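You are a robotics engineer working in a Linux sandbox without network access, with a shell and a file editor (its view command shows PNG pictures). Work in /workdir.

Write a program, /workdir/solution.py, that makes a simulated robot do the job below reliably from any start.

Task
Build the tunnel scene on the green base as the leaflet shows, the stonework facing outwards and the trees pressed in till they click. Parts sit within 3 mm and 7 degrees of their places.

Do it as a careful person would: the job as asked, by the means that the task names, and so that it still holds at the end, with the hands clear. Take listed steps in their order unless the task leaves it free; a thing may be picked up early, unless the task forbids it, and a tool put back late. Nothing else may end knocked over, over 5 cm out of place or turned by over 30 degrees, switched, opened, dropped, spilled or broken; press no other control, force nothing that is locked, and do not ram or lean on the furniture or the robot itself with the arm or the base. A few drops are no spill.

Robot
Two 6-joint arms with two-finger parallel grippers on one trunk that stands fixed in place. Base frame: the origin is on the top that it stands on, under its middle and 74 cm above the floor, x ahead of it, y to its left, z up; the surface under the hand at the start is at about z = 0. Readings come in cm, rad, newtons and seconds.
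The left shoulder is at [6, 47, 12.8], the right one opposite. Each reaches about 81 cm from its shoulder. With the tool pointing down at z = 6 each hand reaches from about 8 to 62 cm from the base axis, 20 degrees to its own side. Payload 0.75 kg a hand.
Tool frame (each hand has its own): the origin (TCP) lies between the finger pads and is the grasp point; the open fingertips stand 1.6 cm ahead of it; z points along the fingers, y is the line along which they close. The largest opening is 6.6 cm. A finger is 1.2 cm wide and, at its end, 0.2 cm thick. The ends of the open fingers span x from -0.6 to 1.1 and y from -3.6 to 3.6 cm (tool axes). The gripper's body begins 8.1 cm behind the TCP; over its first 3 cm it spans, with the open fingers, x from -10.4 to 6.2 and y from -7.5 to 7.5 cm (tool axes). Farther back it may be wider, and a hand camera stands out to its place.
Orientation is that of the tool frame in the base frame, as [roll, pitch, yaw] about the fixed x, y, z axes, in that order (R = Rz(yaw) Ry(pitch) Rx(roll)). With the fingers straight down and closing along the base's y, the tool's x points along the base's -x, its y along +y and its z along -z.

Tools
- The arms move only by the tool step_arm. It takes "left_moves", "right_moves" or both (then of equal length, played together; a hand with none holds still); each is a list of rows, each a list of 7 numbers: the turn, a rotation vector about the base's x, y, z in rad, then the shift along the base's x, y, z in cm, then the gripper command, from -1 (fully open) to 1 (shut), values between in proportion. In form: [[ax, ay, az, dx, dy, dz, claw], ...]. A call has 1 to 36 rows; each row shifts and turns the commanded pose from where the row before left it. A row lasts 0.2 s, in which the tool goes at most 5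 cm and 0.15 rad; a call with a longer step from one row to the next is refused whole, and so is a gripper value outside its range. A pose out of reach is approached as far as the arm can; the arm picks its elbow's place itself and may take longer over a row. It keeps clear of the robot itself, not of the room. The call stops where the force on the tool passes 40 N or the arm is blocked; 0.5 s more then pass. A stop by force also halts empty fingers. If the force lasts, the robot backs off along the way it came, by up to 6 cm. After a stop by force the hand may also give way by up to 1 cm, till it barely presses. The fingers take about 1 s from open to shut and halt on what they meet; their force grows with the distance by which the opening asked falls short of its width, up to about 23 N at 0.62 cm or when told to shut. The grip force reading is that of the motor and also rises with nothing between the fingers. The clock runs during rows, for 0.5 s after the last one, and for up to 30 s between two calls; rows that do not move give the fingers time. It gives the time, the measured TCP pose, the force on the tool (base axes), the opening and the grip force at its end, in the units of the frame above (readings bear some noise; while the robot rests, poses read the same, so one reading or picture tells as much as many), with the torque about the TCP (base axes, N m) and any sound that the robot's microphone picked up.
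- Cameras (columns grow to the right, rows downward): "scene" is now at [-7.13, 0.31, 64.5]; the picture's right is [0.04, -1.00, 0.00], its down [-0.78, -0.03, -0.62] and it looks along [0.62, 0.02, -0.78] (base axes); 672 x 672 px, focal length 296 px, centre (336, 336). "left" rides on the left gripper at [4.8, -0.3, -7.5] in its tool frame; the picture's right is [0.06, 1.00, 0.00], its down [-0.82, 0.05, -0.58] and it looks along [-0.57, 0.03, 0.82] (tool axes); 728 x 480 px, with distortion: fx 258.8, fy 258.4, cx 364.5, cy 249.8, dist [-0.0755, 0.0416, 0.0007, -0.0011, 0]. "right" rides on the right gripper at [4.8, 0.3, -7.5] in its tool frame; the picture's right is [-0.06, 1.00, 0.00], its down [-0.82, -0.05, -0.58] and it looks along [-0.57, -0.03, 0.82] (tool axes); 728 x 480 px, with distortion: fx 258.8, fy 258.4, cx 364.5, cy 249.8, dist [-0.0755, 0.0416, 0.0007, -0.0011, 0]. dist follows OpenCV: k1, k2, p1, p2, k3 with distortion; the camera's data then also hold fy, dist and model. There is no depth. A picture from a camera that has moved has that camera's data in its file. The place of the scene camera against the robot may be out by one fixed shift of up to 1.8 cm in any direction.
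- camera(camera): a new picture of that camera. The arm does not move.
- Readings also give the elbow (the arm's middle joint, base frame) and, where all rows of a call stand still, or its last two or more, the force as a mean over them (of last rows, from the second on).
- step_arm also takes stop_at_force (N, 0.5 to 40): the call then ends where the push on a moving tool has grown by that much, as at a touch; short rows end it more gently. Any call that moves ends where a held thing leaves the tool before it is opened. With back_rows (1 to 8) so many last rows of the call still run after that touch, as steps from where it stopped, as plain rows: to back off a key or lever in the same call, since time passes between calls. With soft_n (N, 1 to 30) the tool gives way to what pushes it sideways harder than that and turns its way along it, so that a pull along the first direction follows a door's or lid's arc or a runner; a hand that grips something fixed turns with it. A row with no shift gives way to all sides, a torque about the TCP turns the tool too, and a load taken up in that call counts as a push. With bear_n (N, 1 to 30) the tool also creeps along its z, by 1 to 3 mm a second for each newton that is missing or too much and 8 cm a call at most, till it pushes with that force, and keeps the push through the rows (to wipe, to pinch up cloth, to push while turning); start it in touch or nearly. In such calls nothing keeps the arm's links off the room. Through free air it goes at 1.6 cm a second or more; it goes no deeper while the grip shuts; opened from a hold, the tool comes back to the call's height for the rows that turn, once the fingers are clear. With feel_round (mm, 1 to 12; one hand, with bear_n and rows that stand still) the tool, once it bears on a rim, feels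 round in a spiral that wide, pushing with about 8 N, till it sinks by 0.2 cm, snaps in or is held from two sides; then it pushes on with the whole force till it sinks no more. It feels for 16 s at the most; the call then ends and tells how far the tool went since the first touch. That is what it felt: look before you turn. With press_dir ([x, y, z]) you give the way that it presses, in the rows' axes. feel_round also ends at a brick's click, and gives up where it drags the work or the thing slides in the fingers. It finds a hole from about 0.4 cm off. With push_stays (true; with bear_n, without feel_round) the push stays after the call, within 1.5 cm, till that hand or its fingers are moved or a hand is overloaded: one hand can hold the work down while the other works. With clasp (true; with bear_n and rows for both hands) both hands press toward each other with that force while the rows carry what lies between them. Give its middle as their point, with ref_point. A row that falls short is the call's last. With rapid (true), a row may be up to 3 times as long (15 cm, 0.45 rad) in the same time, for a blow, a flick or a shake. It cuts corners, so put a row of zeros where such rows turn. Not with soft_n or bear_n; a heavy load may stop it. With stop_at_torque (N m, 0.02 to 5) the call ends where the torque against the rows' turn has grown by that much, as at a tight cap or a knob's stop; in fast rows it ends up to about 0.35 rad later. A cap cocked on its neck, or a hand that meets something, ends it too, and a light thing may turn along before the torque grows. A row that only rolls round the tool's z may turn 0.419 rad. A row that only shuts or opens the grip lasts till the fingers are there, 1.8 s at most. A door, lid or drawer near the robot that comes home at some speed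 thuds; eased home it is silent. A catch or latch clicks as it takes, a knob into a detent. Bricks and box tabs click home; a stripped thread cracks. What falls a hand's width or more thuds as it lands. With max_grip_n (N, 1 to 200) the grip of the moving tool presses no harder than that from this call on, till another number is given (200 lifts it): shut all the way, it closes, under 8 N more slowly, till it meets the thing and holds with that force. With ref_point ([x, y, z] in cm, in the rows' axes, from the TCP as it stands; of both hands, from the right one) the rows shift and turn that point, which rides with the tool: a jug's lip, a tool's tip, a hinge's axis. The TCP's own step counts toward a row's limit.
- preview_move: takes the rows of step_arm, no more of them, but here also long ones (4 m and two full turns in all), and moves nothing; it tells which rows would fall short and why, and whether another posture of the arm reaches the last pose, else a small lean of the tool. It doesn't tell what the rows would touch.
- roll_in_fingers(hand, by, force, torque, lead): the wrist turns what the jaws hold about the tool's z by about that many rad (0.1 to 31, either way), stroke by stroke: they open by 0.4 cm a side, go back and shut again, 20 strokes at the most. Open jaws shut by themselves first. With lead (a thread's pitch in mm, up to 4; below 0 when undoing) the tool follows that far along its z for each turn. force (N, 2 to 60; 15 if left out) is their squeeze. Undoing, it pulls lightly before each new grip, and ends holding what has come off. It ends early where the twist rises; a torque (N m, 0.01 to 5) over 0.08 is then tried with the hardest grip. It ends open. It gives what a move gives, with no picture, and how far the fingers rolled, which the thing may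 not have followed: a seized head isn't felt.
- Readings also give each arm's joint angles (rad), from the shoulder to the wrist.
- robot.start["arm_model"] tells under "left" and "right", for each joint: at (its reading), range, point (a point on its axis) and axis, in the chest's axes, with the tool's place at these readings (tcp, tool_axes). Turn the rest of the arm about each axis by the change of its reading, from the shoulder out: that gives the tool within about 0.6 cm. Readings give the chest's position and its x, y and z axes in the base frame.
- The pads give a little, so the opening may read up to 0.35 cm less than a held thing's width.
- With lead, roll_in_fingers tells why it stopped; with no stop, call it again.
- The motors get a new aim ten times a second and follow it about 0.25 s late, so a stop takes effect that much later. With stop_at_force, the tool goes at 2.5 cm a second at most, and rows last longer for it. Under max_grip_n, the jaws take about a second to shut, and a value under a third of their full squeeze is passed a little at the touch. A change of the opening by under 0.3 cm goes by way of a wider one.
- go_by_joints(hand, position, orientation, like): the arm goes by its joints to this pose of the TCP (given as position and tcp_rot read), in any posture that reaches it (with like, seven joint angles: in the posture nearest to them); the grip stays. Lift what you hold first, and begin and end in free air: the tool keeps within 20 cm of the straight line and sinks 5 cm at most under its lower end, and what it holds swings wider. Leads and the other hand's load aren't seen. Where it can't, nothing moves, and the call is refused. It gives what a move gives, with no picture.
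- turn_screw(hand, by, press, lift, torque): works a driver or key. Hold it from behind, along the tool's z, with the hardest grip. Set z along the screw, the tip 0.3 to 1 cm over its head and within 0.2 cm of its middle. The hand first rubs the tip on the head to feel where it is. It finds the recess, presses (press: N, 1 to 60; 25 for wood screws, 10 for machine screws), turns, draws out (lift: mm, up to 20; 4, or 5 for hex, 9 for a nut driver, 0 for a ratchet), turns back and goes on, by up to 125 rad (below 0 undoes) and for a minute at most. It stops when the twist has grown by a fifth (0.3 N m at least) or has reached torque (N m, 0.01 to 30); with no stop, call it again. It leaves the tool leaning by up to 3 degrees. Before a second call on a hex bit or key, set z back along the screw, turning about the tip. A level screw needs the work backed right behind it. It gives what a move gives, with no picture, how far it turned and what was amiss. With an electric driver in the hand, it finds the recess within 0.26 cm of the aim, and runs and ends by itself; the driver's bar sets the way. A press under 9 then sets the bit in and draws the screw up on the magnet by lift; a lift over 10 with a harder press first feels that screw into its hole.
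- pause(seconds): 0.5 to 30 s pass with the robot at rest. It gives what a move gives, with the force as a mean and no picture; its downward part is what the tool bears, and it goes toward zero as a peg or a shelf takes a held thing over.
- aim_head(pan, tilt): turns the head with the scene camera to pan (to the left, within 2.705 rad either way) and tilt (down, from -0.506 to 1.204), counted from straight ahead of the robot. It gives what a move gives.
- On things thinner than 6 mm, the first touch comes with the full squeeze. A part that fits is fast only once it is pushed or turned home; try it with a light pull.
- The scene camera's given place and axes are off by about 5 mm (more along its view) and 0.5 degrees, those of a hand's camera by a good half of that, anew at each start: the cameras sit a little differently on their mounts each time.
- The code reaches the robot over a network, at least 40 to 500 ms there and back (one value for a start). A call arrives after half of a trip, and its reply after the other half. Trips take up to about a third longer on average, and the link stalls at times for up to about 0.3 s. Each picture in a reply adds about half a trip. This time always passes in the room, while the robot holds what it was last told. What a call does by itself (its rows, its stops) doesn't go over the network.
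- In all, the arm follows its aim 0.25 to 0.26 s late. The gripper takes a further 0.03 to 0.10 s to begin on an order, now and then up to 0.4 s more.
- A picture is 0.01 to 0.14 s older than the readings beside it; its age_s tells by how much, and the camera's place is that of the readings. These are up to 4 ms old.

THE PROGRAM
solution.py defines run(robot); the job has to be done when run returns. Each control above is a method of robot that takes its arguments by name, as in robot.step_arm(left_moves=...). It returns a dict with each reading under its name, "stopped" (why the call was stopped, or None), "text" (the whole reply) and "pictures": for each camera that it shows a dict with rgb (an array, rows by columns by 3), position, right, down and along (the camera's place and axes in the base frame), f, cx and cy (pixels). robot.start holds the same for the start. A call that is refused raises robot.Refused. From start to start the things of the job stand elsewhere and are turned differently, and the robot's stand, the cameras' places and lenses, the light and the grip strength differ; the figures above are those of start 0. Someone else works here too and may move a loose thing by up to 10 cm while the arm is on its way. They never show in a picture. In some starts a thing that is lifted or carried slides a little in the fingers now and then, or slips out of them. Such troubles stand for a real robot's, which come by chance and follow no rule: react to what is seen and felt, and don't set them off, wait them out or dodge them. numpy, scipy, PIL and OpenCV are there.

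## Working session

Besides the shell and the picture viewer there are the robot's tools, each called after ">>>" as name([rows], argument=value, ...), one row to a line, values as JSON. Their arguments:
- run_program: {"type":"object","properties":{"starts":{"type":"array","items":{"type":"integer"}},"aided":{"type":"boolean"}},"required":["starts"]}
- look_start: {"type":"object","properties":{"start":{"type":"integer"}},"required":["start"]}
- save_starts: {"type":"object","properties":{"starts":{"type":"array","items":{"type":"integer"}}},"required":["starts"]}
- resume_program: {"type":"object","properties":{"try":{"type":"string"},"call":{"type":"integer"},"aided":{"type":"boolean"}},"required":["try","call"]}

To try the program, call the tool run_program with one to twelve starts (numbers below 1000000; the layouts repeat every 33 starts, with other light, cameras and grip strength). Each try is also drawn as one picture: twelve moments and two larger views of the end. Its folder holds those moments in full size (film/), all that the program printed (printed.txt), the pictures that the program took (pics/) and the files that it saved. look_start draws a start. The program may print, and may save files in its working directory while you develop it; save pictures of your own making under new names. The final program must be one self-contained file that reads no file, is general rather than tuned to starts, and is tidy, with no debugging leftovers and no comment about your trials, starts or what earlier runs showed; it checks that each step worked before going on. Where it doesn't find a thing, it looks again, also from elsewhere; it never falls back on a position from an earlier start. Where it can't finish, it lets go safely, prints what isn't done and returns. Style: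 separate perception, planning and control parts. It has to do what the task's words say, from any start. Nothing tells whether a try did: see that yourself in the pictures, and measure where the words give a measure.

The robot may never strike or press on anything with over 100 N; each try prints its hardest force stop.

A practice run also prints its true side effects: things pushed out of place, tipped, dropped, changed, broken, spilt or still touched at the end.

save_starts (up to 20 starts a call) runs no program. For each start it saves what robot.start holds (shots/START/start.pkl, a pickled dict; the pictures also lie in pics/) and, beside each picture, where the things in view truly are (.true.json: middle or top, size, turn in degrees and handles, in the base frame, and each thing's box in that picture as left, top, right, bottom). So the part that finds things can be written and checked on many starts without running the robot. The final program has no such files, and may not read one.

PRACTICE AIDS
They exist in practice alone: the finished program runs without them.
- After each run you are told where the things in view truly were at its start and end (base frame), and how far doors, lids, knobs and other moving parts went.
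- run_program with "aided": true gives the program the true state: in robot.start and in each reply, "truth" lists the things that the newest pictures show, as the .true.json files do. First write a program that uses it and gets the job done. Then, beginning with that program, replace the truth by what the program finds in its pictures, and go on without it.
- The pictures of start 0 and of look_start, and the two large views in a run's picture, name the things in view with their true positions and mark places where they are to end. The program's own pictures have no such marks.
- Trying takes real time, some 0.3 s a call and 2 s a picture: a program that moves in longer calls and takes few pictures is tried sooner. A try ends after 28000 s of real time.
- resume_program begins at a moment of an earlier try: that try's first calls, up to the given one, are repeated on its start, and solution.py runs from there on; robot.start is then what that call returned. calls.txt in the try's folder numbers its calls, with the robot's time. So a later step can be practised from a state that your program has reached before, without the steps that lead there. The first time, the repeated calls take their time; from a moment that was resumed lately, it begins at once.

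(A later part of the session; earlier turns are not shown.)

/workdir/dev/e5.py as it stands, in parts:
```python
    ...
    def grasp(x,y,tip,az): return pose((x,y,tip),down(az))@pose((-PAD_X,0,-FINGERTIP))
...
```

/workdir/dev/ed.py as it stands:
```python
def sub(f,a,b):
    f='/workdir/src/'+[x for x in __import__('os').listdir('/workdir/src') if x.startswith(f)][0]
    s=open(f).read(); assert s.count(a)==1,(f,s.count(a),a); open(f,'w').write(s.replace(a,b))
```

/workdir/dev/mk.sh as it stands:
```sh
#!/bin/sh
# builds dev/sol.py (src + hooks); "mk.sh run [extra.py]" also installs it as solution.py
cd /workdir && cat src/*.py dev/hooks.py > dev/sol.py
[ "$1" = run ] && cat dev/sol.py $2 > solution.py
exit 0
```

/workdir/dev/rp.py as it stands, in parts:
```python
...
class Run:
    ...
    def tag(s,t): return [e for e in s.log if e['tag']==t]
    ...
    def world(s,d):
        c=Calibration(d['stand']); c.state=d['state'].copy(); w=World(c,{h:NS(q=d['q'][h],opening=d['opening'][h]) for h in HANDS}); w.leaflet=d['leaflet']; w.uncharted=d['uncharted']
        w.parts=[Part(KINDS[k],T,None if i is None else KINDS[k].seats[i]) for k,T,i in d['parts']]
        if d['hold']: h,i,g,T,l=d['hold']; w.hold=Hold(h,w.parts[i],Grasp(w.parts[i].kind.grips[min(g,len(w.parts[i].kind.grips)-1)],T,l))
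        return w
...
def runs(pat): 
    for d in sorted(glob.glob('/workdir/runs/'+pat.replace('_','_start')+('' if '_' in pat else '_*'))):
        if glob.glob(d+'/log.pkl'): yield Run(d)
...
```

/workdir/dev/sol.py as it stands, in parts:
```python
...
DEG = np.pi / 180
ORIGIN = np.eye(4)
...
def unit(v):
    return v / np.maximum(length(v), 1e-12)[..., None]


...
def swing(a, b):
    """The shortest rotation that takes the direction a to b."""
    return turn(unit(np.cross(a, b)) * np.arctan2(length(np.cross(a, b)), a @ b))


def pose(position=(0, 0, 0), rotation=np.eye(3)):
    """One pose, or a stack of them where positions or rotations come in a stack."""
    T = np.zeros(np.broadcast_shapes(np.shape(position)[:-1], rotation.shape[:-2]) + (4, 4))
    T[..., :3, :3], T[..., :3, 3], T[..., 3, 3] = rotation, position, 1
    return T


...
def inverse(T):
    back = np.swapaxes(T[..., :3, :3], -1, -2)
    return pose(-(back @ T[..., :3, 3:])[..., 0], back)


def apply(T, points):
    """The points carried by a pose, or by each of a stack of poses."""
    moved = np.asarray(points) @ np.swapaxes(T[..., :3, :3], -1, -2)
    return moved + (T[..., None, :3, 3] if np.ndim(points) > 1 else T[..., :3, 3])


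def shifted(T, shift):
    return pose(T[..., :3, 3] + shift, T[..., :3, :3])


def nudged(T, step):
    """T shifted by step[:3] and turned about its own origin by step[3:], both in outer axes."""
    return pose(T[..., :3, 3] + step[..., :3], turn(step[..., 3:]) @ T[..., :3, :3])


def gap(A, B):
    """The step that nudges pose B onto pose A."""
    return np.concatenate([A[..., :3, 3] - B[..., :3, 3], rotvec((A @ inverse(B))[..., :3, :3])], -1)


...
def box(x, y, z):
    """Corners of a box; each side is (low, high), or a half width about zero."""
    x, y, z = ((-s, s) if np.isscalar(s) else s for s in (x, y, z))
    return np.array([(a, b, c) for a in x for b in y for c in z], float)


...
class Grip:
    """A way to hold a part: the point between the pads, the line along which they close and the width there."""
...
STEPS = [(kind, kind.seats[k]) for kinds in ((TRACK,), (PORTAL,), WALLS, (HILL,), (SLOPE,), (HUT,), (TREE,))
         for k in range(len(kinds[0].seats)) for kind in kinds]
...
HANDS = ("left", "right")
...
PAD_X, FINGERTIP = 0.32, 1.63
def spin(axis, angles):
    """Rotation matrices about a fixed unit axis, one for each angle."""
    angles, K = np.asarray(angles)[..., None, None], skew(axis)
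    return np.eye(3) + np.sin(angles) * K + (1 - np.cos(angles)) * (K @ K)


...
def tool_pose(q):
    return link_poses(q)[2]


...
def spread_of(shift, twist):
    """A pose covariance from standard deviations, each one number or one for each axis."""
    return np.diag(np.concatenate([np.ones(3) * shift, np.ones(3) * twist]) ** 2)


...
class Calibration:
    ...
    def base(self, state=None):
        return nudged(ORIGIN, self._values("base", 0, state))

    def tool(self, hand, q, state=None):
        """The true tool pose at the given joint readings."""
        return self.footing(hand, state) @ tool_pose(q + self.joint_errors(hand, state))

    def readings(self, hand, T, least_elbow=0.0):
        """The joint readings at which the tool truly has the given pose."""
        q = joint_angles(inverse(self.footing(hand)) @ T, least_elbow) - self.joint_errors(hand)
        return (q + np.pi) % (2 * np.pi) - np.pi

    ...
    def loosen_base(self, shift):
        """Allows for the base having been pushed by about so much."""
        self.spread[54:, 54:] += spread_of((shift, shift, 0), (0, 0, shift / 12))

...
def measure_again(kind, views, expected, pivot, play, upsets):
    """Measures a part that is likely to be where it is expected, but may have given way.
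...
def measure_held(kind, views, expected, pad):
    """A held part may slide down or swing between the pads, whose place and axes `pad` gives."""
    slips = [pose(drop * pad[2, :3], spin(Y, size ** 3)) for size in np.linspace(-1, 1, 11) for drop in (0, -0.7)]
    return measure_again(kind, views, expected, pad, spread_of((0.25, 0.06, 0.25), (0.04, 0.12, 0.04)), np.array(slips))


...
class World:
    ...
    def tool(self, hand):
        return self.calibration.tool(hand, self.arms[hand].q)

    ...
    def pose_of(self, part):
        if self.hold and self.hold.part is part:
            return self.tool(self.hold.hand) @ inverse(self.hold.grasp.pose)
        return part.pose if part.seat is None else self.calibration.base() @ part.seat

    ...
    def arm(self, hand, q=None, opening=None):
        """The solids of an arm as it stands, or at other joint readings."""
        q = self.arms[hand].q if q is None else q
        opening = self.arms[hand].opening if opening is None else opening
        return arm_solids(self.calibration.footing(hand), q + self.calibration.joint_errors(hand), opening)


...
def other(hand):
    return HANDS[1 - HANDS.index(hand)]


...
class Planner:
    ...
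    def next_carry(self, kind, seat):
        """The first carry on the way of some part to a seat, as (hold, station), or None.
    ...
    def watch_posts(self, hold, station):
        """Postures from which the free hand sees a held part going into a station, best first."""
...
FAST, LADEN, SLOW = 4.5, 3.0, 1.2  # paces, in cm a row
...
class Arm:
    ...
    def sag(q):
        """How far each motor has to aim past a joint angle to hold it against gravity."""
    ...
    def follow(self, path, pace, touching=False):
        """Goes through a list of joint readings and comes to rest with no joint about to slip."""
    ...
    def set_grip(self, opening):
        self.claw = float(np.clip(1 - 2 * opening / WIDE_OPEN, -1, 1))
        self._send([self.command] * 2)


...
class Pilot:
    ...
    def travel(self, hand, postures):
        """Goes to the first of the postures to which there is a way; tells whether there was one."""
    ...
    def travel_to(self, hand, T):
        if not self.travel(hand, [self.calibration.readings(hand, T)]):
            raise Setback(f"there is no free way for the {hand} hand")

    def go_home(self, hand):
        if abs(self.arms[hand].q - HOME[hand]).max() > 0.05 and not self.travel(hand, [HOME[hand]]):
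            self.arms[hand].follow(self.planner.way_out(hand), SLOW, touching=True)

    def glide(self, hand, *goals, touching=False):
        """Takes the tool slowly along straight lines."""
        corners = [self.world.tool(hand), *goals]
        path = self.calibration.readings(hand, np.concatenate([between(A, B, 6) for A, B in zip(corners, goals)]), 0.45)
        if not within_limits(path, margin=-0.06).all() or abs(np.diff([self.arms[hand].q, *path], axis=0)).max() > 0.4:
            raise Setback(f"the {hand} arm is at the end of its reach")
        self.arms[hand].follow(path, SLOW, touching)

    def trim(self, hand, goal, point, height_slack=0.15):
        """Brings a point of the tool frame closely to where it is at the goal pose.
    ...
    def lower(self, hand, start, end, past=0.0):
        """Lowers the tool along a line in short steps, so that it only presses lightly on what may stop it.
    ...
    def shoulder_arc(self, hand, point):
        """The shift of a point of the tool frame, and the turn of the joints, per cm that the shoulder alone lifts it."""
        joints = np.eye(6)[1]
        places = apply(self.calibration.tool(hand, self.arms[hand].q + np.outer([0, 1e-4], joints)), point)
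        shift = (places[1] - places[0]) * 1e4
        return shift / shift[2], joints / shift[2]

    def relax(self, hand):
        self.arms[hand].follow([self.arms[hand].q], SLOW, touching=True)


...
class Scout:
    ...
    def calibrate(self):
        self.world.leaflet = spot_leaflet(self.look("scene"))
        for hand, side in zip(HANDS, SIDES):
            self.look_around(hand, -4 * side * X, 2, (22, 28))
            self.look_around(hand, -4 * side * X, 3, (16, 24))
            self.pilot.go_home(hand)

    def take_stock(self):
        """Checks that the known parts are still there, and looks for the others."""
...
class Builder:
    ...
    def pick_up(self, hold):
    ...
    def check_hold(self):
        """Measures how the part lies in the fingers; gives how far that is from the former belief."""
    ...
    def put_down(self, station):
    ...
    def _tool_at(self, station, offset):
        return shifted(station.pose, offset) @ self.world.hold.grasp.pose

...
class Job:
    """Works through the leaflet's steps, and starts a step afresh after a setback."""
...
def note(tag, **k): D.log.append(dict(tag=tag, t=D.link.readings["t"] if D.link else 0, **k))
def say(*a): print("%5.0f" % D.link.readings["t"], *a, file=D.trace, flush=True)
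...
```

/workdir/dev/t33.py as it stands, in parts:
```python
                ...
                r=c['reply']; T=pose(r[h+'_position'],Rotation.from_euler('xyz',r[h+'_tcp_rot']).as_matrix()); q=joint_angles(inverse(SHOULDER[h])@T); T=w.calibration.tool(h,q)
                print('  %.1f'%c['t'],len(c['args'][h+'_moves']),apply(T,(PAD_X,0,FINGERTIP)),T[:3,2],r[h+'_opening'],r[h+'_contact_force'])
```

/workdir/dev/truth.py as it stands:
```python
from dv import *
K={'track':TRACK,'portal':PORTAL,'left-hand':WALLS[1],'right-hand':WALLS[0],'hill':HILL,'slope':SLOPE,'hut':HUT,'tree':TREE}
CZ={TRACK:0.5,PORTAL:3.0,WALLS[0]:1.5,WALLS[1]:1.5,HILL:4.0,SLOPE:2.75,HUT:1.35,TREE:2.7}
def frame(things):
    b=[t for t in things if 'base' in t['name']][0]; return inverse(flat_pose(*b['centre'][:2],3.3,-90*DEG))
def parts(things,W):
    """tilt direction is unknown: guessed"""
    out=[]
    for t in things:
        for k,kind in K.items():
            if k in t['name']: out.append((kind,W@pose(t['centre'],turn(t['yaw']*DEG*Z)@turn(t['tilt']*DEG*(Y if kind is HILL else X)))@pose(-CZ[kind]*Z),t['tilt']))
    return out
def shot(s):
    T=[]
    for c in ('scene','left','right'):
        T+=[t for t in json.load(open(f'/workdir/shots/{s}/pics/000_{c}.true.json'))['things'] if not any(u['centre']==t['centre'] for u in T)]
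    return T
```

```bash
cd /workdir/dev && cat > /tmp/e.py <<'E'
from ed import sub
sub('b','''    beyond: float = 0.25  # how far the fingertips reach past the point
''','''    beyond: float = 0.25  # how far the fingertips reach past the point
    flat: bool = True  # whether the pads lie on flat faces, which holds the part square to them
''')
sub('b','2.3, 0.5 * np.sin(yaw), beyond=0.7)','2.3, 0.5 * np.sin(yaw), beyond=0.7, flat=False)')
sub('b','2.55, beyond=0.9)','2.55, beyond=0.9, flat=False)')
sub('b','0.3, (0, 1.15)), box(1.8','0.3, (0, 1.1)), box(1.8')
sub('b','(-2.05, 1.15), (2.25, 3.85), (2.8, 3.85)','(-2.05, 1.1), (2.25, 3.8), (2.8, 3.8)')
sub('b','Grip((4.15 * side, 0, 3.0), X, 1.0, 5, beyond=0.0)','Grip((4.15 * side, 0, 3.0), X, 1.0, 5, beyond=0.0, flat=False)')
sub('b','Grip((1.6 * side, 0, 7.05), Z, 3.5, 5)','Grip((1.6 * side, 0, 7.05), Z, 3.5, 5, flat=False)')
sub('e','0.03 * spread + spread_of(0.04, 0.01))','0.03 * spread + spread_of(0.03, 0.005))')
sub('e','''def measure_held(kind, views, expected, pad):
    """A held part may slide down or swing between the pads, whose place and axes `pad` gives."""
    slips = [pose(drop * pad[2, :3], spin(Y, size ** 3)) for size in np.linspace(-1, 1, 11) for drop in (0, -0.7)]
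    return measure_again(kind, views, expected, pad, spread_of((0.25, 0.06, 0.25), (0.04, 0.12, 0.04)), np.array(slips))
''','''def measure_held(kind, views, expected, tool, grip):
    """A held part may slide down or swing between the pads."""
    pad = tool @ pose((PAD_X, 0, FINGERTIP - grip.beyond))
    slips = [pose(drop * pad[2, :3] * (1, 0, 1), spin(Y, size ** 3))
             for size in np.linspace(-1, 1, 11) for drop in (0, -0.7)]
    play = spread_of((0.25, 0.06, 0.25), (0.04, 0.12, 0.04))
    if grip.flat:
        play, held = spread_of((0.25, 0.015, 0.25), (0.004, 0.12, 0.003)), inverse(pad) @ expected
        across = held[:3, :3] @ grip.axis
        held = pose(rotation=swing(across, np.sign(across[1]) * Y)) @ held
        expected = pad @ shifted(held, -apply(held, grip.point) * Y)
    return measure_again(kind, views, expected, pad, play, np.array(slips))
''')
sub('e','''            pad = self.world.tool(hold.hand) @ pose((PAD_X, 0, FINGERTIP - hold.grasp.grip.beyond))
            return measure_held(part.kind, views, expected, pad)
''','''            return measure_held(part.kind, views, expected, self.world.tool(hold.hand), hold.grasp.grip)
''')
sub('h','''        """Opens the fingers just enough and draws them back."""
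        self.pilot.relax(hold.hand)
        hold.part.pose, self.world.hold = self.world.pose_of(hold.part), None
''','''        """Opens the fingers a crack, so that the part settles between them, then wider, and draws them back."""
        self.pilot.relax(hold.hand)
        hold.part.pose, self.world.hold = self.world.pose_of(hold.part), None
        self.arms[hold.hand].set_grip(self.arms[hold.hand].opening + 0.4)
''')
E
PYTHONPATH=. python /tmp/e.py
cat > x_ins.py <<'E'
def _r(self):
    w,pilot,b,link=self.world,self.pilot,self.builder,self.builder.link
    self.scout.calibrate(); self.scout.take_stock(); w.uncharted=False
    rng=np.random.default_rng(int(abs(w.calibration.state[0])*1e7)); order=rng.permutation(6); count=0
    for kind,seat in (STEPS[2+rng.integers(2)],STEPS[6+rng.integers(2)]):
        c=self.planner.next_carry(kind,seat)
        if not c: continue
        hold,st=c; b.pick_up(hold); h=hold.hand; arm=w.arms[h]
        pilot.travel_to(h,b._tool_at(st,st.way_in[0])); pilot.travel(other(h),self.planner.watch_posts(hold,st)); b.check_hold()
        def where(): return gap(inverse(st.pose)@w.pose_of(hold.part),ORIGIN)
        pilot.lower(h,b._tool_at(st,st.way_in[0]),b._tool_at(st,1.4*Z))
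        for k in range(16):
          try:
            if k%2==0: w.calibration.loosen_base(0.02); b.check_hold(); st.pose=w.calibration.base()@(st.seat if st.seat is not None else st.pose)
            pt=inverse(hold.grasp.pose)[:3,3]; arc,joints=pilot.shoulder_arc(h,pt)
            off=st.pose[:3,:3]@np.array([*rng.uniform(-.16,.16,2),0])
            pilot.trim(h,b._tool_at(st,0.55*Z+0.55*arc+off),pt,height_slack=0.2); a=where()
            arm.follow([arm.q-(a[2]-0.1)*joints],0.5,touching=True); s=where(); how=-1; f=link.readings[h+'_contact_force']
            if s[2]>0.35:
                how=order[count%6]; count+=1; t=np.linspace(0,4*np.pi,33); steps=np.zeros((33,6)); steps[:,2]=s[2]-0.45; pace=0.6
                if how==0: steps[:,5]=0.035*np.sin(t)
                if how==1: r=0.35*np.minimum(1,np.minimum(t,t[::-1])/1.5); steps[:,0]=r*np.cos(t); steps[:,1]=r*np.sin(t); pace=0.25
                if how==2: steps[:,:2]=-unit(s[:2])*0.5*np.sin(t/4)[:,None]; pace=0.12
                if how==3: steps[:,2]=s[2]-1.2; pace=0.3
                if how==4: steps[:,3]=0.035*np.sin(t)
                if how==5:
                    link.readings=link.robot.step_arm(**{h+'_moves':[[0]*6+[1]]*3},bear_n=3,feel_round=3,press_dir=[0,0,-1]); say(link.readings['text'][-330:].replace('\n',' '))
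                    arm.command,arm.free_moves=tool_pose(arm.q+arm.sag(arm.q)),0
                else: arm.follow(w.calibration.readings(h,st.pose@nudged(ORIGIN,steps)@hold.grasp.pose),pace,touching=True)
            e=where(); note('ins',kind=kind.name,a=a,s=s,e=e,how=how,arc=arc@st.pose[:3,:3],f=f); say('ins',how,a[:3],s[:3],e[:3])
            pilot.glide(h,shifted(w.tool(h),(1.2-e[2])*Z),touching=True)
            if how==5:
                up=b._tool_at(st,st.way_in[0]+3*Z); pilot.glide(h,up); q=arm.q
                for sgn in (1,0,1,0): arm.follow([q+sgn*np.array([.025*np.sign(st.pose[1,3]+1e-3)*(h=='left'),-.03,-.03,.03,.03,.03])],SLOW)
                pilot.lower(h,b._tool_at(st,st.way_in[0]),b._tool_at(st,1.4*Z))
          except Setback as x: print(x); break
        for k in range(4):
            try: b.put_down(st); break
            except Setback as x:
                print(x)
                if not w.hold: break
        if w.hold: break
        for h in HANDS: pilot.go_home(h)
Job.run=_r
E
./mk.sh run dev/x_ins.py && python -c "import sol"
```

```text
(no output)
```

>>> run_program(starts=[1,2,3,4,5,6,7,8], aided=true)

```text
start 1: the program ran to its end; ended at 86 s after 41 calls; force stops 0; side effects: none; picture: runs/012_start1/film.png
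truly, at the start (base frame, cm): scenic base middle [29.1, -0.5, 2.2], turned -90.0 degrees; double track middle [13.2, -0.5, 2.3], turned -90.0 degrees; painted portal middle [38.0, 24.0, 5.3], turned -90.0 degrees; painted left-hand wall middle [28.0, 28.0, 3.8], turned -90.0 degrees; painted right-hand wall middle [28.0, 20.0, 3.8], turned -90.0 degrees; grassy slope middle [16.3, -37.2, 3.5], turned -5.0 degrees; double track middle [13.2, -24.5, 2.3], turned -90.0 degrees; painted portal middle [33.0, 24.0, 5.3], turned -90.0 degrees; painted left-hand wall middle [23.0, 28.0, 3.8], turned -90.0 degrees; painted right-hand wall middle [23.0, 20.0, 3.8], turned -90.0 degrees; grassy slope middle [21.5, -29.5, 4.6], turned -90.0 degrees; hollow hill middle [33.6, -27.1, 5.9], turned -168.0 degrees; lineside hut middle [32.1, -38.3, 1.4], turned -38.0 degrees; model tree middle [44.2, 28.8, 3.5], turned -103.0 degrees; model tree middle [1.3, 32.9, 1.3], turned 150.0 degrees; model tree middle [7.2, 5.6, 3.5], turned -106.0 degrees
truly, at the end (base frame, cm): scenic base middle [29.1, -0.5, 2.2], turned -90.0 degrees; double track middle [13.2, -0.5, 2.3], turned -90.0 degrees; painted portal middle [38.0, 24.0, 5.3], turned -90.0 degrees; painted left-hand wall middle [28.0, 28.0, 3.8], turned -90.0 degrees; painted right-hand wall middle [28.0, 20.0, 3.8], turned -90.0 degrees; grassy slope middle [16.3, -37.2, 3.5], turned -5.0 degrees; double track middle [13.2, -24.5, 2.3], turned -90.0 degrees; painted portal middle [33.0, 24.0, 5.3], turned -90.0 degrees; painted left-hand wall middle [23.0, 28.0, 3.8], turned -90.0 degrees; painted right-hand wall middle [23.0, 20.0, 3.8], turned -90.0 degrees; grassy slope middle [21.5, -29.5, 4.6], turned -90.0 degrees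; hollow hill middle [33.6, -27.1, 5.9], turned -168.0 degrees; lineside hut middle [32.1, -38.3, 1.4], turned -38.0 degrees; model tree middle [44.2, 28.8, 3.5], turned -103.0 degrees; model tree middle [1.3, 32.9, 1.3], turned 150.0 degrees; model tree middle [7.2, 5.6, 3.5], turned -106.0 degrees
File "solution.py", line 2097, in _r
    self.scout.calibrate(); self.scout.take_stock(); w.uncharted=False
                            ~~~~~~~~~~~~~~~~~~~~~^^
  File "solution.py", line 1830, in take_stock
    self._follow_up(overview, overview)
    ~~~~~~~~~~~~~~~^^^^^^^^^^^^^^^^^^^^
  File "solution.py", line 1851, in _follow_up
    self.eyes.discover(self._visit(spots[0], 2, (16, 26)) + [overview], spots[0])
    ~~~~~~~~~~~~~~~~~~^^^^^^^^^^^^^^^^^^^^^^^^^^^^^^^^^^^^^^^^^^^^^^^^^^^^^^^^^^^
  File "solution.py", line 2039, in new
    r = old(*a, **k)
  File "solution.py", line 1244, in discover
    sighting = find_part(kind, views, centre, 7.5)
  File "solution.py", line 2039, in new
    r = old(*a, **k)
  File "solution.py", line 1026, in find_part
    density = (density[-2] + density.mean(0)) / 2
               ~~~~~~~^^^^
IndexError: index -2 is out of bounds for axis 0 with size 1

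t 86 cpu 9 mem 151 pics 19

start 2: the program ran to its end; ended at 69 s after 32 calls; force stops 0; side effects: none; picture: runs/012_start2/film.png
truly, at the start (base frame, cm): scenic base middle [29.1, 4.5, 2.2], turned -90.0 degrees; double track middle [13.2, 4.5, 2.3], turned -90.0 degrees; painted portal middle [38.0, 29.0, 5.3], turned -90.0 degrees; painted left-hand wall middle [28.0, 33.0, 3.8], turned -90.0 degrees; painted right-hand wall middle [28.0, 25.0, 3.8], turned -90.0 degrees; grassy slope middle [21.5, -16.0, 4.6], turned -90.0 degrees; double track middle [13.2, -19.5, 2.3], turned -90.0 degrees; painted portal middle [33.0, 29.0, 5.3], turned -90.0 degrees; painted left-hand wall middle [23.0, 33.0, 3.8], turned -90.0 degrees; painted right-hand wall middle [23.0, 25.0, 3.8], turned -90.0 degrees; grassy slope middle [25.3, -33.8, 3.5], turned -76.0 degrees; hollow hill middle [31.7, -23.2, 5.9], turned 173.0 degrees; lineside hut middle [4.4, -16.6, 1.4], turned -92.0 degrees; model tree middle [46.7, 31.7, 3.5], turned 110.0 degrees; model tree middle [29.2, 42.0, 3.5], turned 88.0 degrees; model tree middle [4.0, 27.6, 3.5], turned -95.0 degrees
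truly, at the end (base frame, cm): scenic base middle [29.1, 4.5, 2.2], turned -90.0 degrees; double track middle [13.2, 4.5, 2.3], turned -90.0 degrees; painted portal middle [38.0, 29.0, 5.3], turned -90.0 degrees; painted left-hand wall middle [28.0, 33.0, 3.8], turned -90.0 degrees; painted right-hand wall middle [28.0, 25.0, 3.8], turned -90.0 degrees; grassy slope middle [21.5, -16.0, 4.6], turned -90.0 degrees; double track middle [13.2, -19.5, 2.3], turned -90.0 degrees; painted portal middle [33.0, 29.0, 5.3], turned -90.0 degrees; painted left-hand wall middle [23.0, 33.0, 3.8], turned -90.0 degrees; painted right-hand wall middle [23.0, 25.0, 3.8], turned -90.0 degrees; grassy slope middle [25.3, -33.8, 3.5], turned -76.0 degrees; hollow hill middle [31.7, -23.2, 5.9], turned 173.0 degrees; lineside hut middle [4.4, -16.6, 1.4], turned -92.0 degrees; model tree middle [46.7, 31.7, 3.5], turned 110.0 degrees; model tree middle [29.2, 42.0, 3.5], turned 88.0 degrees; model tree middle [4.0, 27.6, 3.5], turned -95.0 degrees
File "solution.py", line 2097, in _r
    self.scout.calibrate(); self.scout.take_stock(); w.uncharted=False
                            ~~~~~~~~~~~~~~~~~~~~~^^
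  File "solution.py", line 1830, in take_stock
    self._follow_up(overview, overview)
    ~~~~~~~~~~~~~~~^^^^^^^^^^^^^^^^^^^^
  File "solution.py", line 1851, in _follow_up
    self.eyes.discover(self._visit(spots[0], 2, (16, 26)) + [overview], spots[0])
    ~~~~~~~~~~~~~~~~~~^^^^^^^^^^^^^^^^^^^^^^^^^^^^^^^^^^^^^^^^^^^^^^^^^^^^^^^^^^^
  File "solution.py", line 2039, in new
    r = old(*a, **k)
  File "solution.py", line 1244, in discover
    sighting = find_part(kind, views, centre, 7.5)
  File "solution.py", line 2039, in new
    r = old(*a, **k)
  File "solution.py", line 1026, in find_part
    density = (density[-2] + density.mean(0)) / 2
               ~~~~~~~^^^^
IndexError: index -2 is out of bounds for axis 0 with size 1

t 68 cpu 6 mem 150 pics 15

start 3: the program ran to its end; ended at 984 s after 443 calls; force stops 0; side effects: none; picture: runs/012_start3/film.png
truly, at the start (base frame, cm): scenic base middle [34.1, 9.5, 2.2], turned -90.0 degrees; double track middle [18.2, 9.5, 2.3], turned -90.0 degrees; painted portal middle [43.0, 34.0, 5.3], turned -90.0 degrees; painted left-hand wall middle [33.0, 38.0, 3.8], turned -90.0 degrees; painted right-hand wall middle [33.0, 30.0, 3.8], turned -90.0 degrees; grassy slope middle [11.0, -2.4, 3.5], turned -15.0 degrees; double track middle [18.2, -14.5, 2.3], turned -90.0 degrees; painted portal middle [38.0, 34.0, 5.3], turned -90.0 degrees; painted left-hand wall middle [28.0, 38.0, 3.8], turned -90.0 degrees; painted right-hand wall middle [28.0, 30.0, 3.8], turned -90.0 degrees; grassy slope middle [29.8, -23.1, 4.6], turned 77.0 degrees; hollow hill middle [35.4, -12.8, 5.9], turned -171.0 degrees; lineside hut middle [44.1, -22.3, 2.5], turned -12.0 degrees; model tree middle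 [6.9, 32.5, 1.3], turned -15.0 degrees; model tree middle [12.2, 16.7, 3.5], turned 72.0 degrees; model tree middle [16.3, 22.5, 2.4], turned 157.0 degrees
truly, at the end (base frame, cm): scenic base middle [33.9, 9.8, 2.2], turned -91.0 degrees; double track middle [18.2, 9.5, 2.3], turned -90.0 degrees; painted portal middle [33.9, 13.7, 6.3], turned 179.0 degrees; painted left-hand wall middle [33.0, 38.0, 3.8], turned -90.0 degrees; painted right-hand wall middle [33.0, 30.0, 3.8], turned -90.0 degrees; grassy slope middle [11.0, -2.4, 3.5], turned -15.0 degrees; double track middle [18.2, -14.5, 2.3], turned -90.0 degrees; painted portal middle [38.0, 34.0, 5.3], turned -90.0 degrees; painted left-hand wall middle [28.0, 38.0, 3.8], turned -90.0 degrees; painted right-hand wall middle [26.4, 13.3, 4.8], turned 179.0 degrees; grassy slope middle [29.8, -23.1, 4.6], turned 77.0 degrees; hollow hill middle [35.4, -12.8, 5.9], turned -171.0 degrees; lineside hut middle [44.1, -22.3, 2.5], turned -12.0 degrees; model tree middle [6.9, 32.5, 1.3], turned -15.0 degrees; model tree middle [12.2, 16.7, 3.5], turned 72.0 degrees; model tree middle [16.8, 22.3, 2.4], turned 157.0 degrees
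the portal hasn't gone in
the portal doesn't sit right
t 984 cpu 41 mem 151 pics 95

start 4: the program ran to its end; ended at 171 s after 68 calls; force stops 0; side effects: none; picture: runs/012_start4/film.png
truly, at the start (base frame, cm): scenic base middle [34.1, -0.5, 2.2], turned -90.0 degrees; double track middle [18.2, -0.5, 2.3], turned -90.0 degrees; painted portal middle [43.0, 24.0, 5.3], turned -90.0 degrees; painted left-hand wall middle [33.0, 28.0, 3.8], turned -90.0 degrees; painted right-hand wall middle [33.0, 20.0, 3.8], turned -90.0 degrees; grassy slope middle [26.5, -21.0, 4.6], turned -90.0 degrees; double track middle [18.2, -24.5, 2.3], turned -90.0 degrees; painted portal middle [38.0, 24.0, 5.3], turned -90.0 degrees; painted left-hand wall middle [28.0, 28.0, 3.8], turned -90.0 degrees; painted right-hand wall middle [28.0, 20.0, 3.8], turned -90.0 degrees; grassy slope middle [39.7, -36.8, 3.7], turned -34.0 degrees; hollow hill middle [39.4, -20.4, 5.9], turned -84.0 degrees; lineside hut middle [29.9, -37.1, 1.4], turned 88.0 degrees; model tree middle [13.3, 21.5, 3.5], turned -46.0 degrees; model tree middle [49.0, 31.7, 3.5], turned -20.0 degrees; model tree middle [20.5, 38.6, 3.5], turned -119.0 degrees
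truly, at the end (base frame, cm): scenic base middle [34.1, -0.5, 2.2], turned -90.0 degrees; double track middle [18.2, -0.5, 2.3], turned -90.0 degrees; painted portal middle [43.0, 24.0, 5.3], turned -90.0 degrees; painted left-hand wall middle [33.0, 28.0, 3.8], turned -90.0 degrees; painted right-hand wall middle [33.0, 20.0, 3.8], turned -90.0 degrees; grassy slope middle [26.5, -21.0, 4.6], turned -90.0 degrees; double track middle [18.2, -24.5, 2.3], turned -90.0 degrees; painted portal middle [38.0, 24.0, 5.3], turned -90.0 degrees; painted left-hand wall middle [28.0, 28.0, 3.8], turned -90.0 degrees; painted right-hand wall middle [28.0, 20.0, 3.8], turned -90.0 degrees; grassy slope middle [39.7, -36.8, 3.7], turned -34.0 degrees; hollow hill middle [39.4, -20.4, 5.9], turned -84.0 degrees; lineside hut middle [29.9, -37.1, 1.4], turned 88.0 degrees; model tree middle [13.3, 21.5, 3.5], turned -46.0 degrees; model tree middle [49.0, 31.7, 3.5], turned -20.0 degrees; model tree middle [20.5, 38.6, 3.5], turned -119.0 degrees
File "solution.py", line 2097, in _r
    self.scout.calibrate(); self.scout.take_stock(); w.uncharted=False
                            ~~~~~~~~~~~~~~~~~~~~~^^
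  File "solution.py", line 1830, in take_stock
    self._follow_up(overview, overview)
    ~~~~~~~~~~~~~~~^^^^^^^^^^^^^^^^^^^^
  File "solution.py", line 1851, in _follow_up
    self.eyes.discover(self._visit(spots[0], 2, (16, 26)) + [overview], spots[0])
    ~~~~~~~~~~~~~~~~~~^^^^^^^^^^^^^^^^^^^^^^^^^^^^^^^^^^^^^^^^^^^^^^^^^^^^^^^^^^^
  File "solution.py", line 2039, in new
    r = old(*a, **k)
  File "solution.py", line 1244, in discover
    sighting = find_part(kind, views, centre, 7.5)
  File "solution.py", line 2039, in new
    r = old(*a, **k)
  File "solution.py", line 1026, in find_part
    density = (density[-2] + density.mean(0)) / 2
               ~~~~~~~^^^^
IndexError: index -2 is out of bounds for axis 0 with size 1

t 170 cpu 18 mem 151 pics 29

start 5: the program ran to its end; ended at 681 s after 371 calls; force stops 0; side effects: none; picture: runs/012_start5/film.png
truly, at the start (base frame, cm): scenic base middle [29.1, 4.5, 2.2], turned -90.0 degrees; double track middle [13.2, 4.5, 2.3], turned -90.0 degrees; painted portal middle [38.0, 29.0, 5.3], turned -90.0 degrees; painted left-hand wall middle [28.0, 33.0, 3.8], turned -90.0 degrees; painted right-hand wall middle [28.0, 25.0, 3.8], turned -90.0 degrees; grassy slope middle [4.8, -13.2, 3.5], turned -80.0 degrees; double track middle [13.2, -19.5, 2.3], turned -90.0 degrees; painted portal middle [33.0, 29.0, 5.3], turned -90.0 degrees; painted left-hand wall middle [23.0, 33.0, 3.8], turned -90.0 degrees; painted right-hand wall middle [23.0, 25.0, 3.8], turned -90.0 degrees; grassy slope middle [43.0, -25.6, 4.0], turned -160.0 degrees; hollow hill middle [26.1, -16.6, 5.9], turned 112.0 degrees; lineside hut middle [8.8, -6.5, 1.4], turned 75.0 degrees; model tree middle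 [5.7, 12.9, 3.5], turned 43.0 degrees; model tree middle [3.8, 7.4, 3.5], turned -58.0 degrees; model tree middle [-6.0, 21.0, 1.3], turned 75.0 degrees
truly, at the end (base frame, cm): scenic base middle [29.0, 4.6, 2.2], turned -90.0 degrees; double track middle [13.2, 4.5, 2.3], turned -90.0 degrees; painted portal middle [38.0, 29.0, 5.3], turned -90.0 degrees; painted left-hand wall middle [28.0, 33.0, 3.8], turned -90.0 degrees; painted right-hand wall middle [28.0, 25.0, 3.8], turned -90.0 degrees; grassy slope middle [4.8, -13.2, 3.5], turned -80.0 degrees; double track middle [13.2, -19.5, 2.3], turned -90.0 degrees; painted portal middle [29.1, 7.5, 6.3], turned 180.0 degrees; painted left-hand wall middle [23.0, 33.0, 3.8], turned -90.0 degrees; painted right-hand wall middle [21.4, 8.0, 4.8], turned 180.0 degrees; grassy slope middle [43.0, -25.6, 4.0], turned -160.0 degrees; hollow hill middle [26.1, -16.6, 5.9], turned 112.0 degrees; lineside hut middle [8.8, -6.5, 1.4], turned 75.0 degrees; model tree middle [5.7, 12.9, 3.5], turned 43.0 degrees; model tree middle [3.8, 7.4, 3.5], turned -58.0 degrees; model tree middle [-6.0, 21.0, 1.3], turned 75.0 degrees
t 681 cpu 43 mem 152 pics 89

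start 6: the program ran to its end; ended at 1064 s after 488 calls; force stops 0; side effects: none; picture: runs/012_start6/film.png
truly, at the start (base frame, cm): scenic base middle [34.1, 4.5, 2.2], turned -90.0 degrees; double track middle [18.2, 4.5, 2.3], turned -90.0 degrees; painted portal middle [43.0, 29.0, 5.3], turned -90.0 degrees; painted left-hand wall middle [33.0, 33.0, 3.8], turned -90.0 degrees; painted right-hand wall middle [33.0, 25.0, 3.8], turned -90.0 degrees; grassy slope middle [26.5, -16.0, 4.6], turned -90.0 degrees; double track middle [18.2, -19.5, 2.3], turned -90.0 degrees; painted portal middle [38.0, 29.0, 5.3], turned -90.0 degrees; painted left-hand wall middle [28.0, 33.0, 3.8], turned -90.0 degrees; painted right-hand wall middle [28.0, 25.0, 3.8], turned -90.0 degrees; grassy slope middle [48.8, -25.0, 3.7], turned -23.0 degrees; hollow hill middle [39.0, -16.5, 5.9], turned -90.0 degrees; lineside hut middle [33.4, -28.0, 2.5], turned -20.0 degrees; model tree middle [12.4, 8.4, 3.5], turned 86.0 degrees; model tree middle [14.2, 19.5, 1.5], turned 41.0 degrees; model tree middle [9.1, 20.7, 3.5], turned -46.0 degrees
truly, at the end (base frame, cm): scenic base middle [33.1, 5.1, 2.2], turned -93.0 degrees; double track middle [18.2, 4.5, 2.3], turned -90.0 degrees; painted portal middle [43.0, 29.0, 5.3], turned -90.0 degrees; painted left-hand wall middle [33.0, 33.0, 3.8], turned -90.0 degrees; painted right-hand wall middle [33.0, 25.0, 3.8], turned -90.0 degrees; grassy slope middle [26.5, -16.0, 4.6], turned -90.0 degrees; double track middle [18.2, -19.5, 2.3], turned -90.0 degrees; painted portal middle [33.0, 2.2, 6.3], turned -3.0 degrees; painted left-hand wall middle [25.4, 2.1, 4.8], turned -3.0 degrees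; painted right-hand wall middle [28.0, 25.0, 3.8], turned -90.0 degrees; grassy slope middle [48.9, -25.1, 3.7], turned -22.0 degrees; hollow hill middle [39.0, -16.5, 5.9], turned -90.0 degrees; lineside hut middle [33.4, -28.0, 2.5], turned -20.0 degrees; model tree middle [12.4, 8.4, 3.5], turned 86.0 degrees; model tree middle [14.3, 19.6, 1.4], turned 36.0 degrees; model tree middle [9.1, 20.7, 3.5], turned -46.0 degrees
the portal hasn't gone in
the portal doesn't sit right
the left-hand wall hasn't gone in
the left-hand wall hasn't gone in
t 1064 cpu 46 mem 157 pics 105

start 7: the program ran to its end; ended at 73 s after 32 calls; force stops 0; side effects: none; picture: runs/012_start7/film.png
truly, at the start (base frame, cm): scenic base middle [34.1, 4.5, 2.2], turned -90.0 degrees; double track middle [18.2, 4.5, 2.3], turned -90.0 degrees; painted portal middle [43.0, 29.0, 5.3], turned -90.0 degrees; painted left-hand wall middle [33.0, 33.0, 3.8], turned -90.0 degrees; painted right-hand wall middle [33.0, 25.0, 3.8], turned -90.0 degrees; grassy slope middle [40.2, -22.5, 4.6], turned -128.0 degrees; double track middle [18.2, -19.5, 2.3], turned -90.0 degrees; painted portal middle [38.0, 29.0, 5.3], turned -90.0 degrees; painted left-hand wall middle [28.0, 33.0, 3.8], turned -90.0 degrees; painted right-hand wall middle [28.0, 25.0, 3.8], turned -90.0 degrees; grassy slope middle [29.8, -27.1, 4.6], turned 149.0 degrees; hollow hill middle [9.5, -19.0, 4.8], turned -166.0 degrees; lineside hut middle [17.5, -30.5, 1.4], turned 58.0 degrees; model tree middle [16.9, 38.3, 3.5], turned 37.0 degrees; model tree middle [11.0, 1.0, 3.5], turned -22.0 degrees; model tree middle [9.0, 23.1, 3.5], turned 55.0 degrees
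truly, at the end (base frame, cm): scenic base middle [34.1, 4.5, 2.2], turned -90.0 degrees; double track middle [18.2, 4.5, 2.3], turned -90.0 degrees; painted portal middle [43.0, 29.0, 5.3], turned -90.0 degrees; painted left-hand wall middle [33.0, 33.0, 3.8], turned -90.0 degrees; painted right-hand wall middle [33.0, 25.0, 3.8], turned -90.0 degrees; grassy slope middle [40.2, -22.5, 4.6], turned -128.0 degrees; double track middle [18.2, -19.5, 2.3], turned -90.0 degrees; painted portal middle [38.0, 29.0, 5.3], turned -90.0 degrees; painted left-hand wall middle [28.0, 33.0, 3.8], turned -90.0 degrees; painted right-hand wall middle [28.0, 25.0, 3.8], turned -90.0 degrees; grassy slope middle [29.8, -27.1, 4.6], turned 149.0 degrees; hollow hill middle [9.5, -19.0, 4.8], turned -166.0 degrees; lineside hut middle [17.5, -30.5, 1.4], turned 58.0 degrees; model tree middle [16.9, 38.3, 3.5], turned 37.0 degrees; model tree middle [11.0, 1.0, 3.5], turned -22.0 degrees; model tree middle [9.0, 23.1, 3.5], turned 55.0 degrees
File "solution.py", line 2097, in _r
    self.scout.calibrate(); self.scout.take_stock(); w.uncharted=False
                            ~~~~~~~~~~~~~~~~~~~~~^^
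  File "solution.py", line 1830, in take_stock
    self._follow_up(overview, overview)
    ~~~~~~~~~~~~~~~^^^^^^^^^^^^^^^^^^^^
  File "solution.py", line 1851, in _follow_up
    self.eyes.discover(self._visit(spots[0], 2, (16, 26)) + [overview], spots[0])
    ~~~~~~~~~~~~~~~~~~^^^^^^^^^^^^^^^^^^^^^^^^^^^^^^^^^^^^^^^^^^^^^^^^^^^^^^^^^^^
  File "solution.py", line 2039, in new
    r = old(*a, **k)
  File "solution.py", line 1244, in discover
    sighting = find_part(kind, views, centre, 7.5)
  File "solution.py", line 2039, in new
    r = old(*a, **k)
  File "solution.py", line 1026, in find_part
    density = (density[-2] + density.mean(0)) / 2
               ~~~~~~~^^^^
IndexError: index -2 is out of bounds for axis 0 with size 1

t 73 cpu 6 mem 150 pics 15

start 8: the program ran to its end; ended at 143 s after 54 calls; force stops 0; side effects: none; picture: runs/012_start8/film.png
truly, at the start (base frame, cm): scenic base middle [34.1, -0.5, 2.2], turned -90.0 degrees; double track middle [18.2, -0.5, 2.3], turned -90.0 degrees; painted portal middle [43.0, 24.0, 5.3], turned -90.0 degrees; painted left-hand wall middle [33.0, 28.0, 3.8], turned -90.0 degrees; painted right-hand wall middle [33.0, 20.0, 3.8], turned -90.0 degrees; grassy slope middle [29.6, -38.7, 3.5], turned -94.0 degrees; double track middle [18.2, -24.5, 2.3], turned -90.0 degrees; painted portal middle [38.0, 24.0, 5.3], turned -90.0 degrees; painted left-hand wall middle [28.0, 28.0, 3.8], turned -90.0 degrees; painted right-hand wall middle [28.0, 20.0, 3.8], turned -90.0 degrees; grassy slope middle [37.7, -37.7, 3.5], turned -134.0 degrees; hollow hill middle [49.9, -33.9, 4.8], turned 10.0 degrees; lineside hut middle [35.5, -22.1, 2.5], turned 15.0 degrees; model tree middle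 [10.6, 17.6, 3.5], turned -70.0 degrees; model tree middle [10.1, -4.2, 3.5], turned -17.0 degrees; model tree middle [17.0, 13.8, 2.4], turned 106.0 degrees
truly, at the end (base frame, cm): scenic base middle [34.1, -0.5, 2.2], turned -90.0 degrees; double track middle [18.2, -0.5, 2.3], turned -90.0 degrees; painted portal middle [43.0, 24.0, 5.3], turned -90.0 degrees; painted left-hand wall middle [33.0, 28.0, 3.8], turned -90.0 degrees; painted right-hand wall middle [33.0, 20.0, 3.8], turned -90.0 degrees; grassy slope middle [29.6, -38.7, 3.5], turned -94.0 degrees; double track middle [18.2, -24.5, 2.3], turned -90.0 degrees; painted portal middle [38.0, 24.0, 5.3], turned -90.0 degrees; painted left-hand wall middle [28.0, 28.0, 3.8], turned -90.0 degrees; painted right-hand wall middle [28.0, 20.0, 3.8], turned -90.0 degrees; grassy slope middle [37.7, -37.7, 3.5], turned -134.0 degrees; hollow hill middle [49.9, -33.9, 4.8], turned 10.0 degrees; lineside hut middle [35.5, -22.1, 2.5], turned 15.0 degrees; model tree middle [10.6, 17.6, 3.5], turned -70.0 degrees; model tree middle [10.1, -4.2, 3.5], turned -17.0 degrees; model tree middle [17.0, 13.8, 2.4], turned 106.0 degrees
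File "solution.py", line 2097, in _r
    self.scout.calibrate(); self.scout.take_stock(); w.uncharted=False
                            ~~~~~~~~~~~~~~~~~~~~~^^
  File "solution.py", line 1830, in take_stock
    self._follow_up(overview, overview)
    ~~~~~~~~~~~~~~~^^^^^^^^^^^^^^^^^^^^
  File "solution.py", line 1851, in _follow_up
    self.eyes.discover(self._visit(spots[0], 2, (16, 26)) + [overview], spots[0])
    ~~~~~~~~~~~~~~~~~~^^^^^^^^^^^^^^^^^^^^^^^^^^^^^^^^^^^^^^^^^^^^^^^^^^^^^^^^^^^
  File "solution.py", line 2039, in new
    r = old(*a, **k)
  File "solution.py", line 1244, in discover
    sighting = find_part(kind, views, centre, 7.5)
  File "solution.py", line 2039, in new
    r = old(*a, **k)
  File "solution.py", line 1026, in find_part
    density = (density[-2] + density.mean(0)) / 2
               ~~~~~~~^^^^
IndexError: index -2 is out of bounds for axis 0 with size 1

t 143 cpu 14 mem 150 pics 23
```

```bash
cd /workdir/dev && for s in 1 2 4 7 8; do echo == $s; grep -E "discover|found" ../runs/012_start$s/trace.txt | cut -c1-60 | tail -n 4; done
cat > t34.py <<'E'
from rp import *
np.set_printoptions(precision=2)
import collections
L=[dict(e,run=R.name) for R in runs(sys.argv[1]) for e in R.tag('ins')]
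for e in sorted(L,key=lambda e:(e['how'],e['s'][2])):
    if e['how']>=0: print(e['run'],e['kind'][:5],e['how'],e['a'][:3],e['s'][:3],'yaw %.1f'%(e['s'][5]/DEG),e['e'][:3])
d=np.array([e['s'][:2]-e['a'][:2]+(e['a'][2]-e['s'][2])*e['arc'][:2] for e in L]); print('descent error',d.mean(0),d.std(0))
for r in sorted({(e['run'],e['kind']) for e in L}):
    print(r,' '.join('(%d,%d)'%tuple(100*(e['a'][:2]-(e['a'][2]-.55)*e['arc'][:2])) for e in L if (e['run'],e['kind'])==r and e['how']<0))
E
python t34.py 012
```

```text
== 1
   71    found slope [29.04 -7.63 -1.43] [-0.31 -0.09 -0.11]
   71    found track [ 24.05 -15.9   -1.53] [   0.45    0.5 
   86 discover [ -2.23 -37.96  -0.56] [18, 19, 13]
   86 discover [-29.1   15.12  -1.4 ] [13]
== 2
   68 discover [28.61  4.58  0.72] [14, 15, 13]
   68    found hill [27.76  2.65 -1.38] [  0.09  -0.4  -96.8
   68    found slope [38.41 -3.8  -2.47] [-0.84  0.19 13.57]
   68 discover [  4.89 -38.54   0.69] [13]
== 4
  157 discover [36.75 -4.32 -1.85] [26, 27, 13]
  157    found hut [36.65 -4.18 -3.23] [ -0.09  -0.36 178.18
  170 discover [-21.03  -1.26   0.48] [28, 29, 13]
  170 discover [-28.    -1.25   0.4 ] [13]
== 7
   73 discover [ 23.92 -21.51   0.77] [14, 15, 13]
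   73    found hill [ 23.54 -24.61  -2.52] [  0.23  -0.47 -7
   73    found track [ 24.04 -15.86  -1.54] [0.6  0.25 0.05]
   73 discover [  4.75 -41.77   0.7 ] [13]
== 8
  105    found portal [-24.52   3.94  -1.04] [ 0.35 -0.15  0
  105    found portal [-24.52   8.9   -1.05] [-0.06 -0.1  -0
  126 discover [ -4.11 -40.61  -1.39] [22, 23, 13]
  143 discover [  0.72 -41.33  -1.52] [13]
012_5 porta 0 [-0.13 -0.06  1.03] [-0.05 -0.06  0.37] yaw -0.1 [-0.05 -0.02 -0.02]
012_6 left- 0 [0.08 0.06 1.12] [-0.    0.02  0.44] yaw 0.3 [-0.02  0.02  0.07]
012_3 right 0 [-0.05  0.24  1.19] [0.03 0.03 0.44] yaw 0.1 [ 0.02 -0.02 -0.  ]
012_6 porta 0 [ 0.03 -0.1   1.1 ] [-0.03  0.06  0.45] yaw 0.0 [0.03 0.04 0.14]
012_3 porta 0 [0.01 0.07 1.07] [-0.05  0.03  0.54] yaw 0.1 [-0.09  0.07  0.1 ]
012_6 left- 0 [ 0.04 -0.19  1.1 ] [-0.06 -0.07  0.56] yaw 0.1 [-0.02 -0.    0.17]
012_5 right 0 [0.05 0.24 1.14] [0.1  0.11 0.59] yaw 0.2 [0.06 0.08 0.56]
012_6 porta 0 [0.06 0.05 1.11] [0.01 0.1  0.6 ] yaw -0.0 [0.02 0.01 0.43]
012_3 porta 0 [-0.22 -0.06  1.16] [-0.15 -0.11  0.63] yaw 0.1 [-0.04  0.    0.47]
012_6 porta 1 [0.05 0.01 1.11] [-0.04  0.09  0.42] yaw -0.1 [ 0.03  0.02 -0.  ]
012_6 porta 1 [ 0.03 -0.05  1.07] [0.04 0.07 0.53] yaw 0.2 [0.06 0.07 0.06]
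012_5 porta 1 [0.02 0.17 1.18] [-0.   -0.04  0.55] yaw 0.2 [-0.05 -0.07  0.28]
012_5 right 1 [0.03 0.21 1.22] [0.14 0.1  0.56] yaw -0.1 [0.08 0.   0.18]
012_3 porta 1 [-0.16 -0.08  1.08] [-0.08 -0.07  0.56] yaw -0.1 [ 0.05 -0.04  0.22]
012_6 left- 1 [ 0.11 -0.22  1.14] [-0.02 -0.12  0.57] yaw -0.0 [-0.05 -0.06  0.16]
012_3 right 1 [-0.14  0.22  1.12] [-0.03  0.05  0.57] yaw 0.1 [ 0.09  0.03 -0.01]
012_6 left- 1 [-0.14 -0.23  1.12] [-0.08 -0.06  0.57] yaw 0.0 [-0.01  0.01  0.05]
012_3 porta 1 [-0.28  0.15  1.02] [-0.17  0.21  0.69] yaw -0.0 [0.02 0.01 0.15]
012_3 porta 2 [-0.16  0.19  1.17] [-0.01  0.    0.4 ] yaw 0.0 [ 0.02  0.03 -0.02]
012_5 right 2 [0.04 0.17 1.05] [0.12 0.09 0.43] yaw -0.0 [ 0.03  0.04 -0.03]
012_3 right 2 [0.1  0.17 1.08] [0.15 0.04 0.57] yaw 0.3 [-0.    0.04  0.44]
012_3 porta 2 [-0.21 -0.08  1.1 ] [-0.04 -0.1   0.6 ] yaw 0.3 [0.   0.09 0.45]
012_6 porta 2 [ 0.09 -0.01  0.82] [ 0.07 -0.02  0.62] yaw -0.2 [-0.03  0.08  0.46]
012_6 porta 2 [-0.03 -0.15  1.18] [-0.02 -0.03  0.63] yaw 0.3 [0.04 0.02 0.32]
012_6 porta 2 [ 0.01 -0.13  1.32] [-0.02  0.06  0.69] yaw 0.1 [ 0.08 -0.07  0.04]
012_6 left- 2 [-0.11 -0.13  1.15] [-0.17 -0.13  0.69] yaw 0.2 [-0.02 -0.01  0.34]
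012_5 right 3 [0.08 0.08 1.01] [0.13 0.06 0.43] yaw -0.1 [ 0.06  0.08 -0.16]
012_3 porta 3 [-0.02  0.22  1.06] [-0.01  0.13  0.51] yaw -0.1 [-0.1   0.28  0.49]
012_6 left- 3 [-0.01 -0.08  1.07] [-0.05 -0.06  0.54] yaw -0.2 [ 0.03 -0.09  0.  ]
012_3 porta 3 [-0.2  -0.01  1.28] [ 0.05 -0.04  0.57] yaw -0.0 [-0.09  0.12 -0.07]
012_6 porta 3 [ 0.15 -0.18  1.18] [-0.01  0.05  0.57] yaw -0.1 [ 0.08 -0.09 -0.05]
012_6 left- 3 [ 0.14 -0.12  1.09] [ 0.05 -0.06  0.62] yaw -0.1 [ 0.07 -0.11  0.57]
012_6 porta 3 [ 0.06 -0.11  1.03] [ 0.03 -0.03  0.7 ] yaw -0.0 [-0.03  0.06  0.04]
012_3 right 3 [-0.17  0.26  1.18] [-0.18  0.25  0.71] yaw -0.4 [-0.31  0.39  0.7 ]
012_3 porta 4 [-0.21  0.18  1.16] [ 0.01 -0.01  0.39] yaw 0.1 [-0.02  0.07 -0.06]
012_6 left- 4 [ 0.12 -0.07  1.29] [0.03 0.03 0.55] yaw 0.1 [-0.04  0.01  0.17]
012_6 left- 4 [-0.   -0.05  1.11] [-0.11 -0.04  0.63] yaw -0.1 [-0.04  0.02  0.36]
012_5 right 4 [0.05 0.29 1.11] [0.1  0.16 0.64] yaw 0.0 [0.03 0.01 0.13]
012_6 porta 4 [-0.13  0.1   1.22] [-0.12  0.2   0.68] yaw -0.2 [-0.02  0.09  0.43]
012_6 porta 4 [-0.12  0.04  1.1 ] [-0.09  0.13  0.69] yaw 0.1 [-0.01  0.06  0.35]
012_3 right 4 [-0.24  0.32  1.14] [-0.16  0.35  0.71] yaw -0.0 [-0.04  0.35  0.73]
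012_5 right 5 [ 0.13 -0.04  1.14] [ 0.05 -0.04  0.36] yaw -0.0 [ 0.05 -0.03  0.03]
012_3 porta 5 [-0.04  0.06  1.15] [ 0.05 -0.07  0.39] yaw -0.1 [-0.03  0.03 -0.08]
012_3 right 5 [ 0.13 -0.02  1.08] [ 0.08 -0.03  0.53] yaw -0.0 [ 0.05 -0.1  -0.01]
012_3 porta 5 [-0.18  0.28  1.07] [-0.09  0.17  0.59] yaw 0.1 [-0.11  0.13 -0.06]
012_6 porta 5 [-0.14 -0.23  1.22] [-0.11 -0.09  0.6 ] yaw 0.2 [-0.   -0.13 -0.05]
012_6 porta 5 [ 0.15 -0.1   1.2 ] [0.11 0.03 0.65] yaw -0.2 [ 0.06 -0.21 -0.03]
012_6 left- 5 [-0.06  0.04  1.07] [-0.12  0.05  0.66] yaw 0.1 [-0.04 -0.01  0.02]
012_6 left- 5 [-0.11 -0.28  1.19] [-0.25 -0.23  0.7 ] yaw -0.0 [-0.03 -0.05 -0.01]
012_6 porta 5 [ 0.11 -0.18  0.93] [ 0.1  -0.14  0.76] yaw 0.0 [ 0.16 -0.13 -0.03]
descent error [-0.02  0.03] [0.08 0.07]
('012_3', 'portal') (3,5) (-10,6) (-5,14) (-1,7) (-2,-3)
('012_3', 'right-hand wall') (9,3) (0,7) (9,-1) (19,4) (-8,1) (8,-12) (18,-12) (6,0) (11,3) (-8,-10)
('012_5', 'portal') (4,-11) (13,-2) (16,0) (4,6) (16,8) (12,0) (-4,-2) (6,-13) (-10,-14) (-14,-6) (3,12) (7,-8) (8,-1) (-8,8)
('012_5', 'right-hand wall') (9,-12) (-6,-14) (3,-1) (10,-4) (-3,1) (-1,-3) (7,-5) (12,-9) (6,-16) (3,-14)
('012_6', 'left-hand wall') (0,6) (-14,4) (3,-7) (-12,-5) (8,-4)
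('012_6', 'portal') (-3,-7) (12,-11)
```

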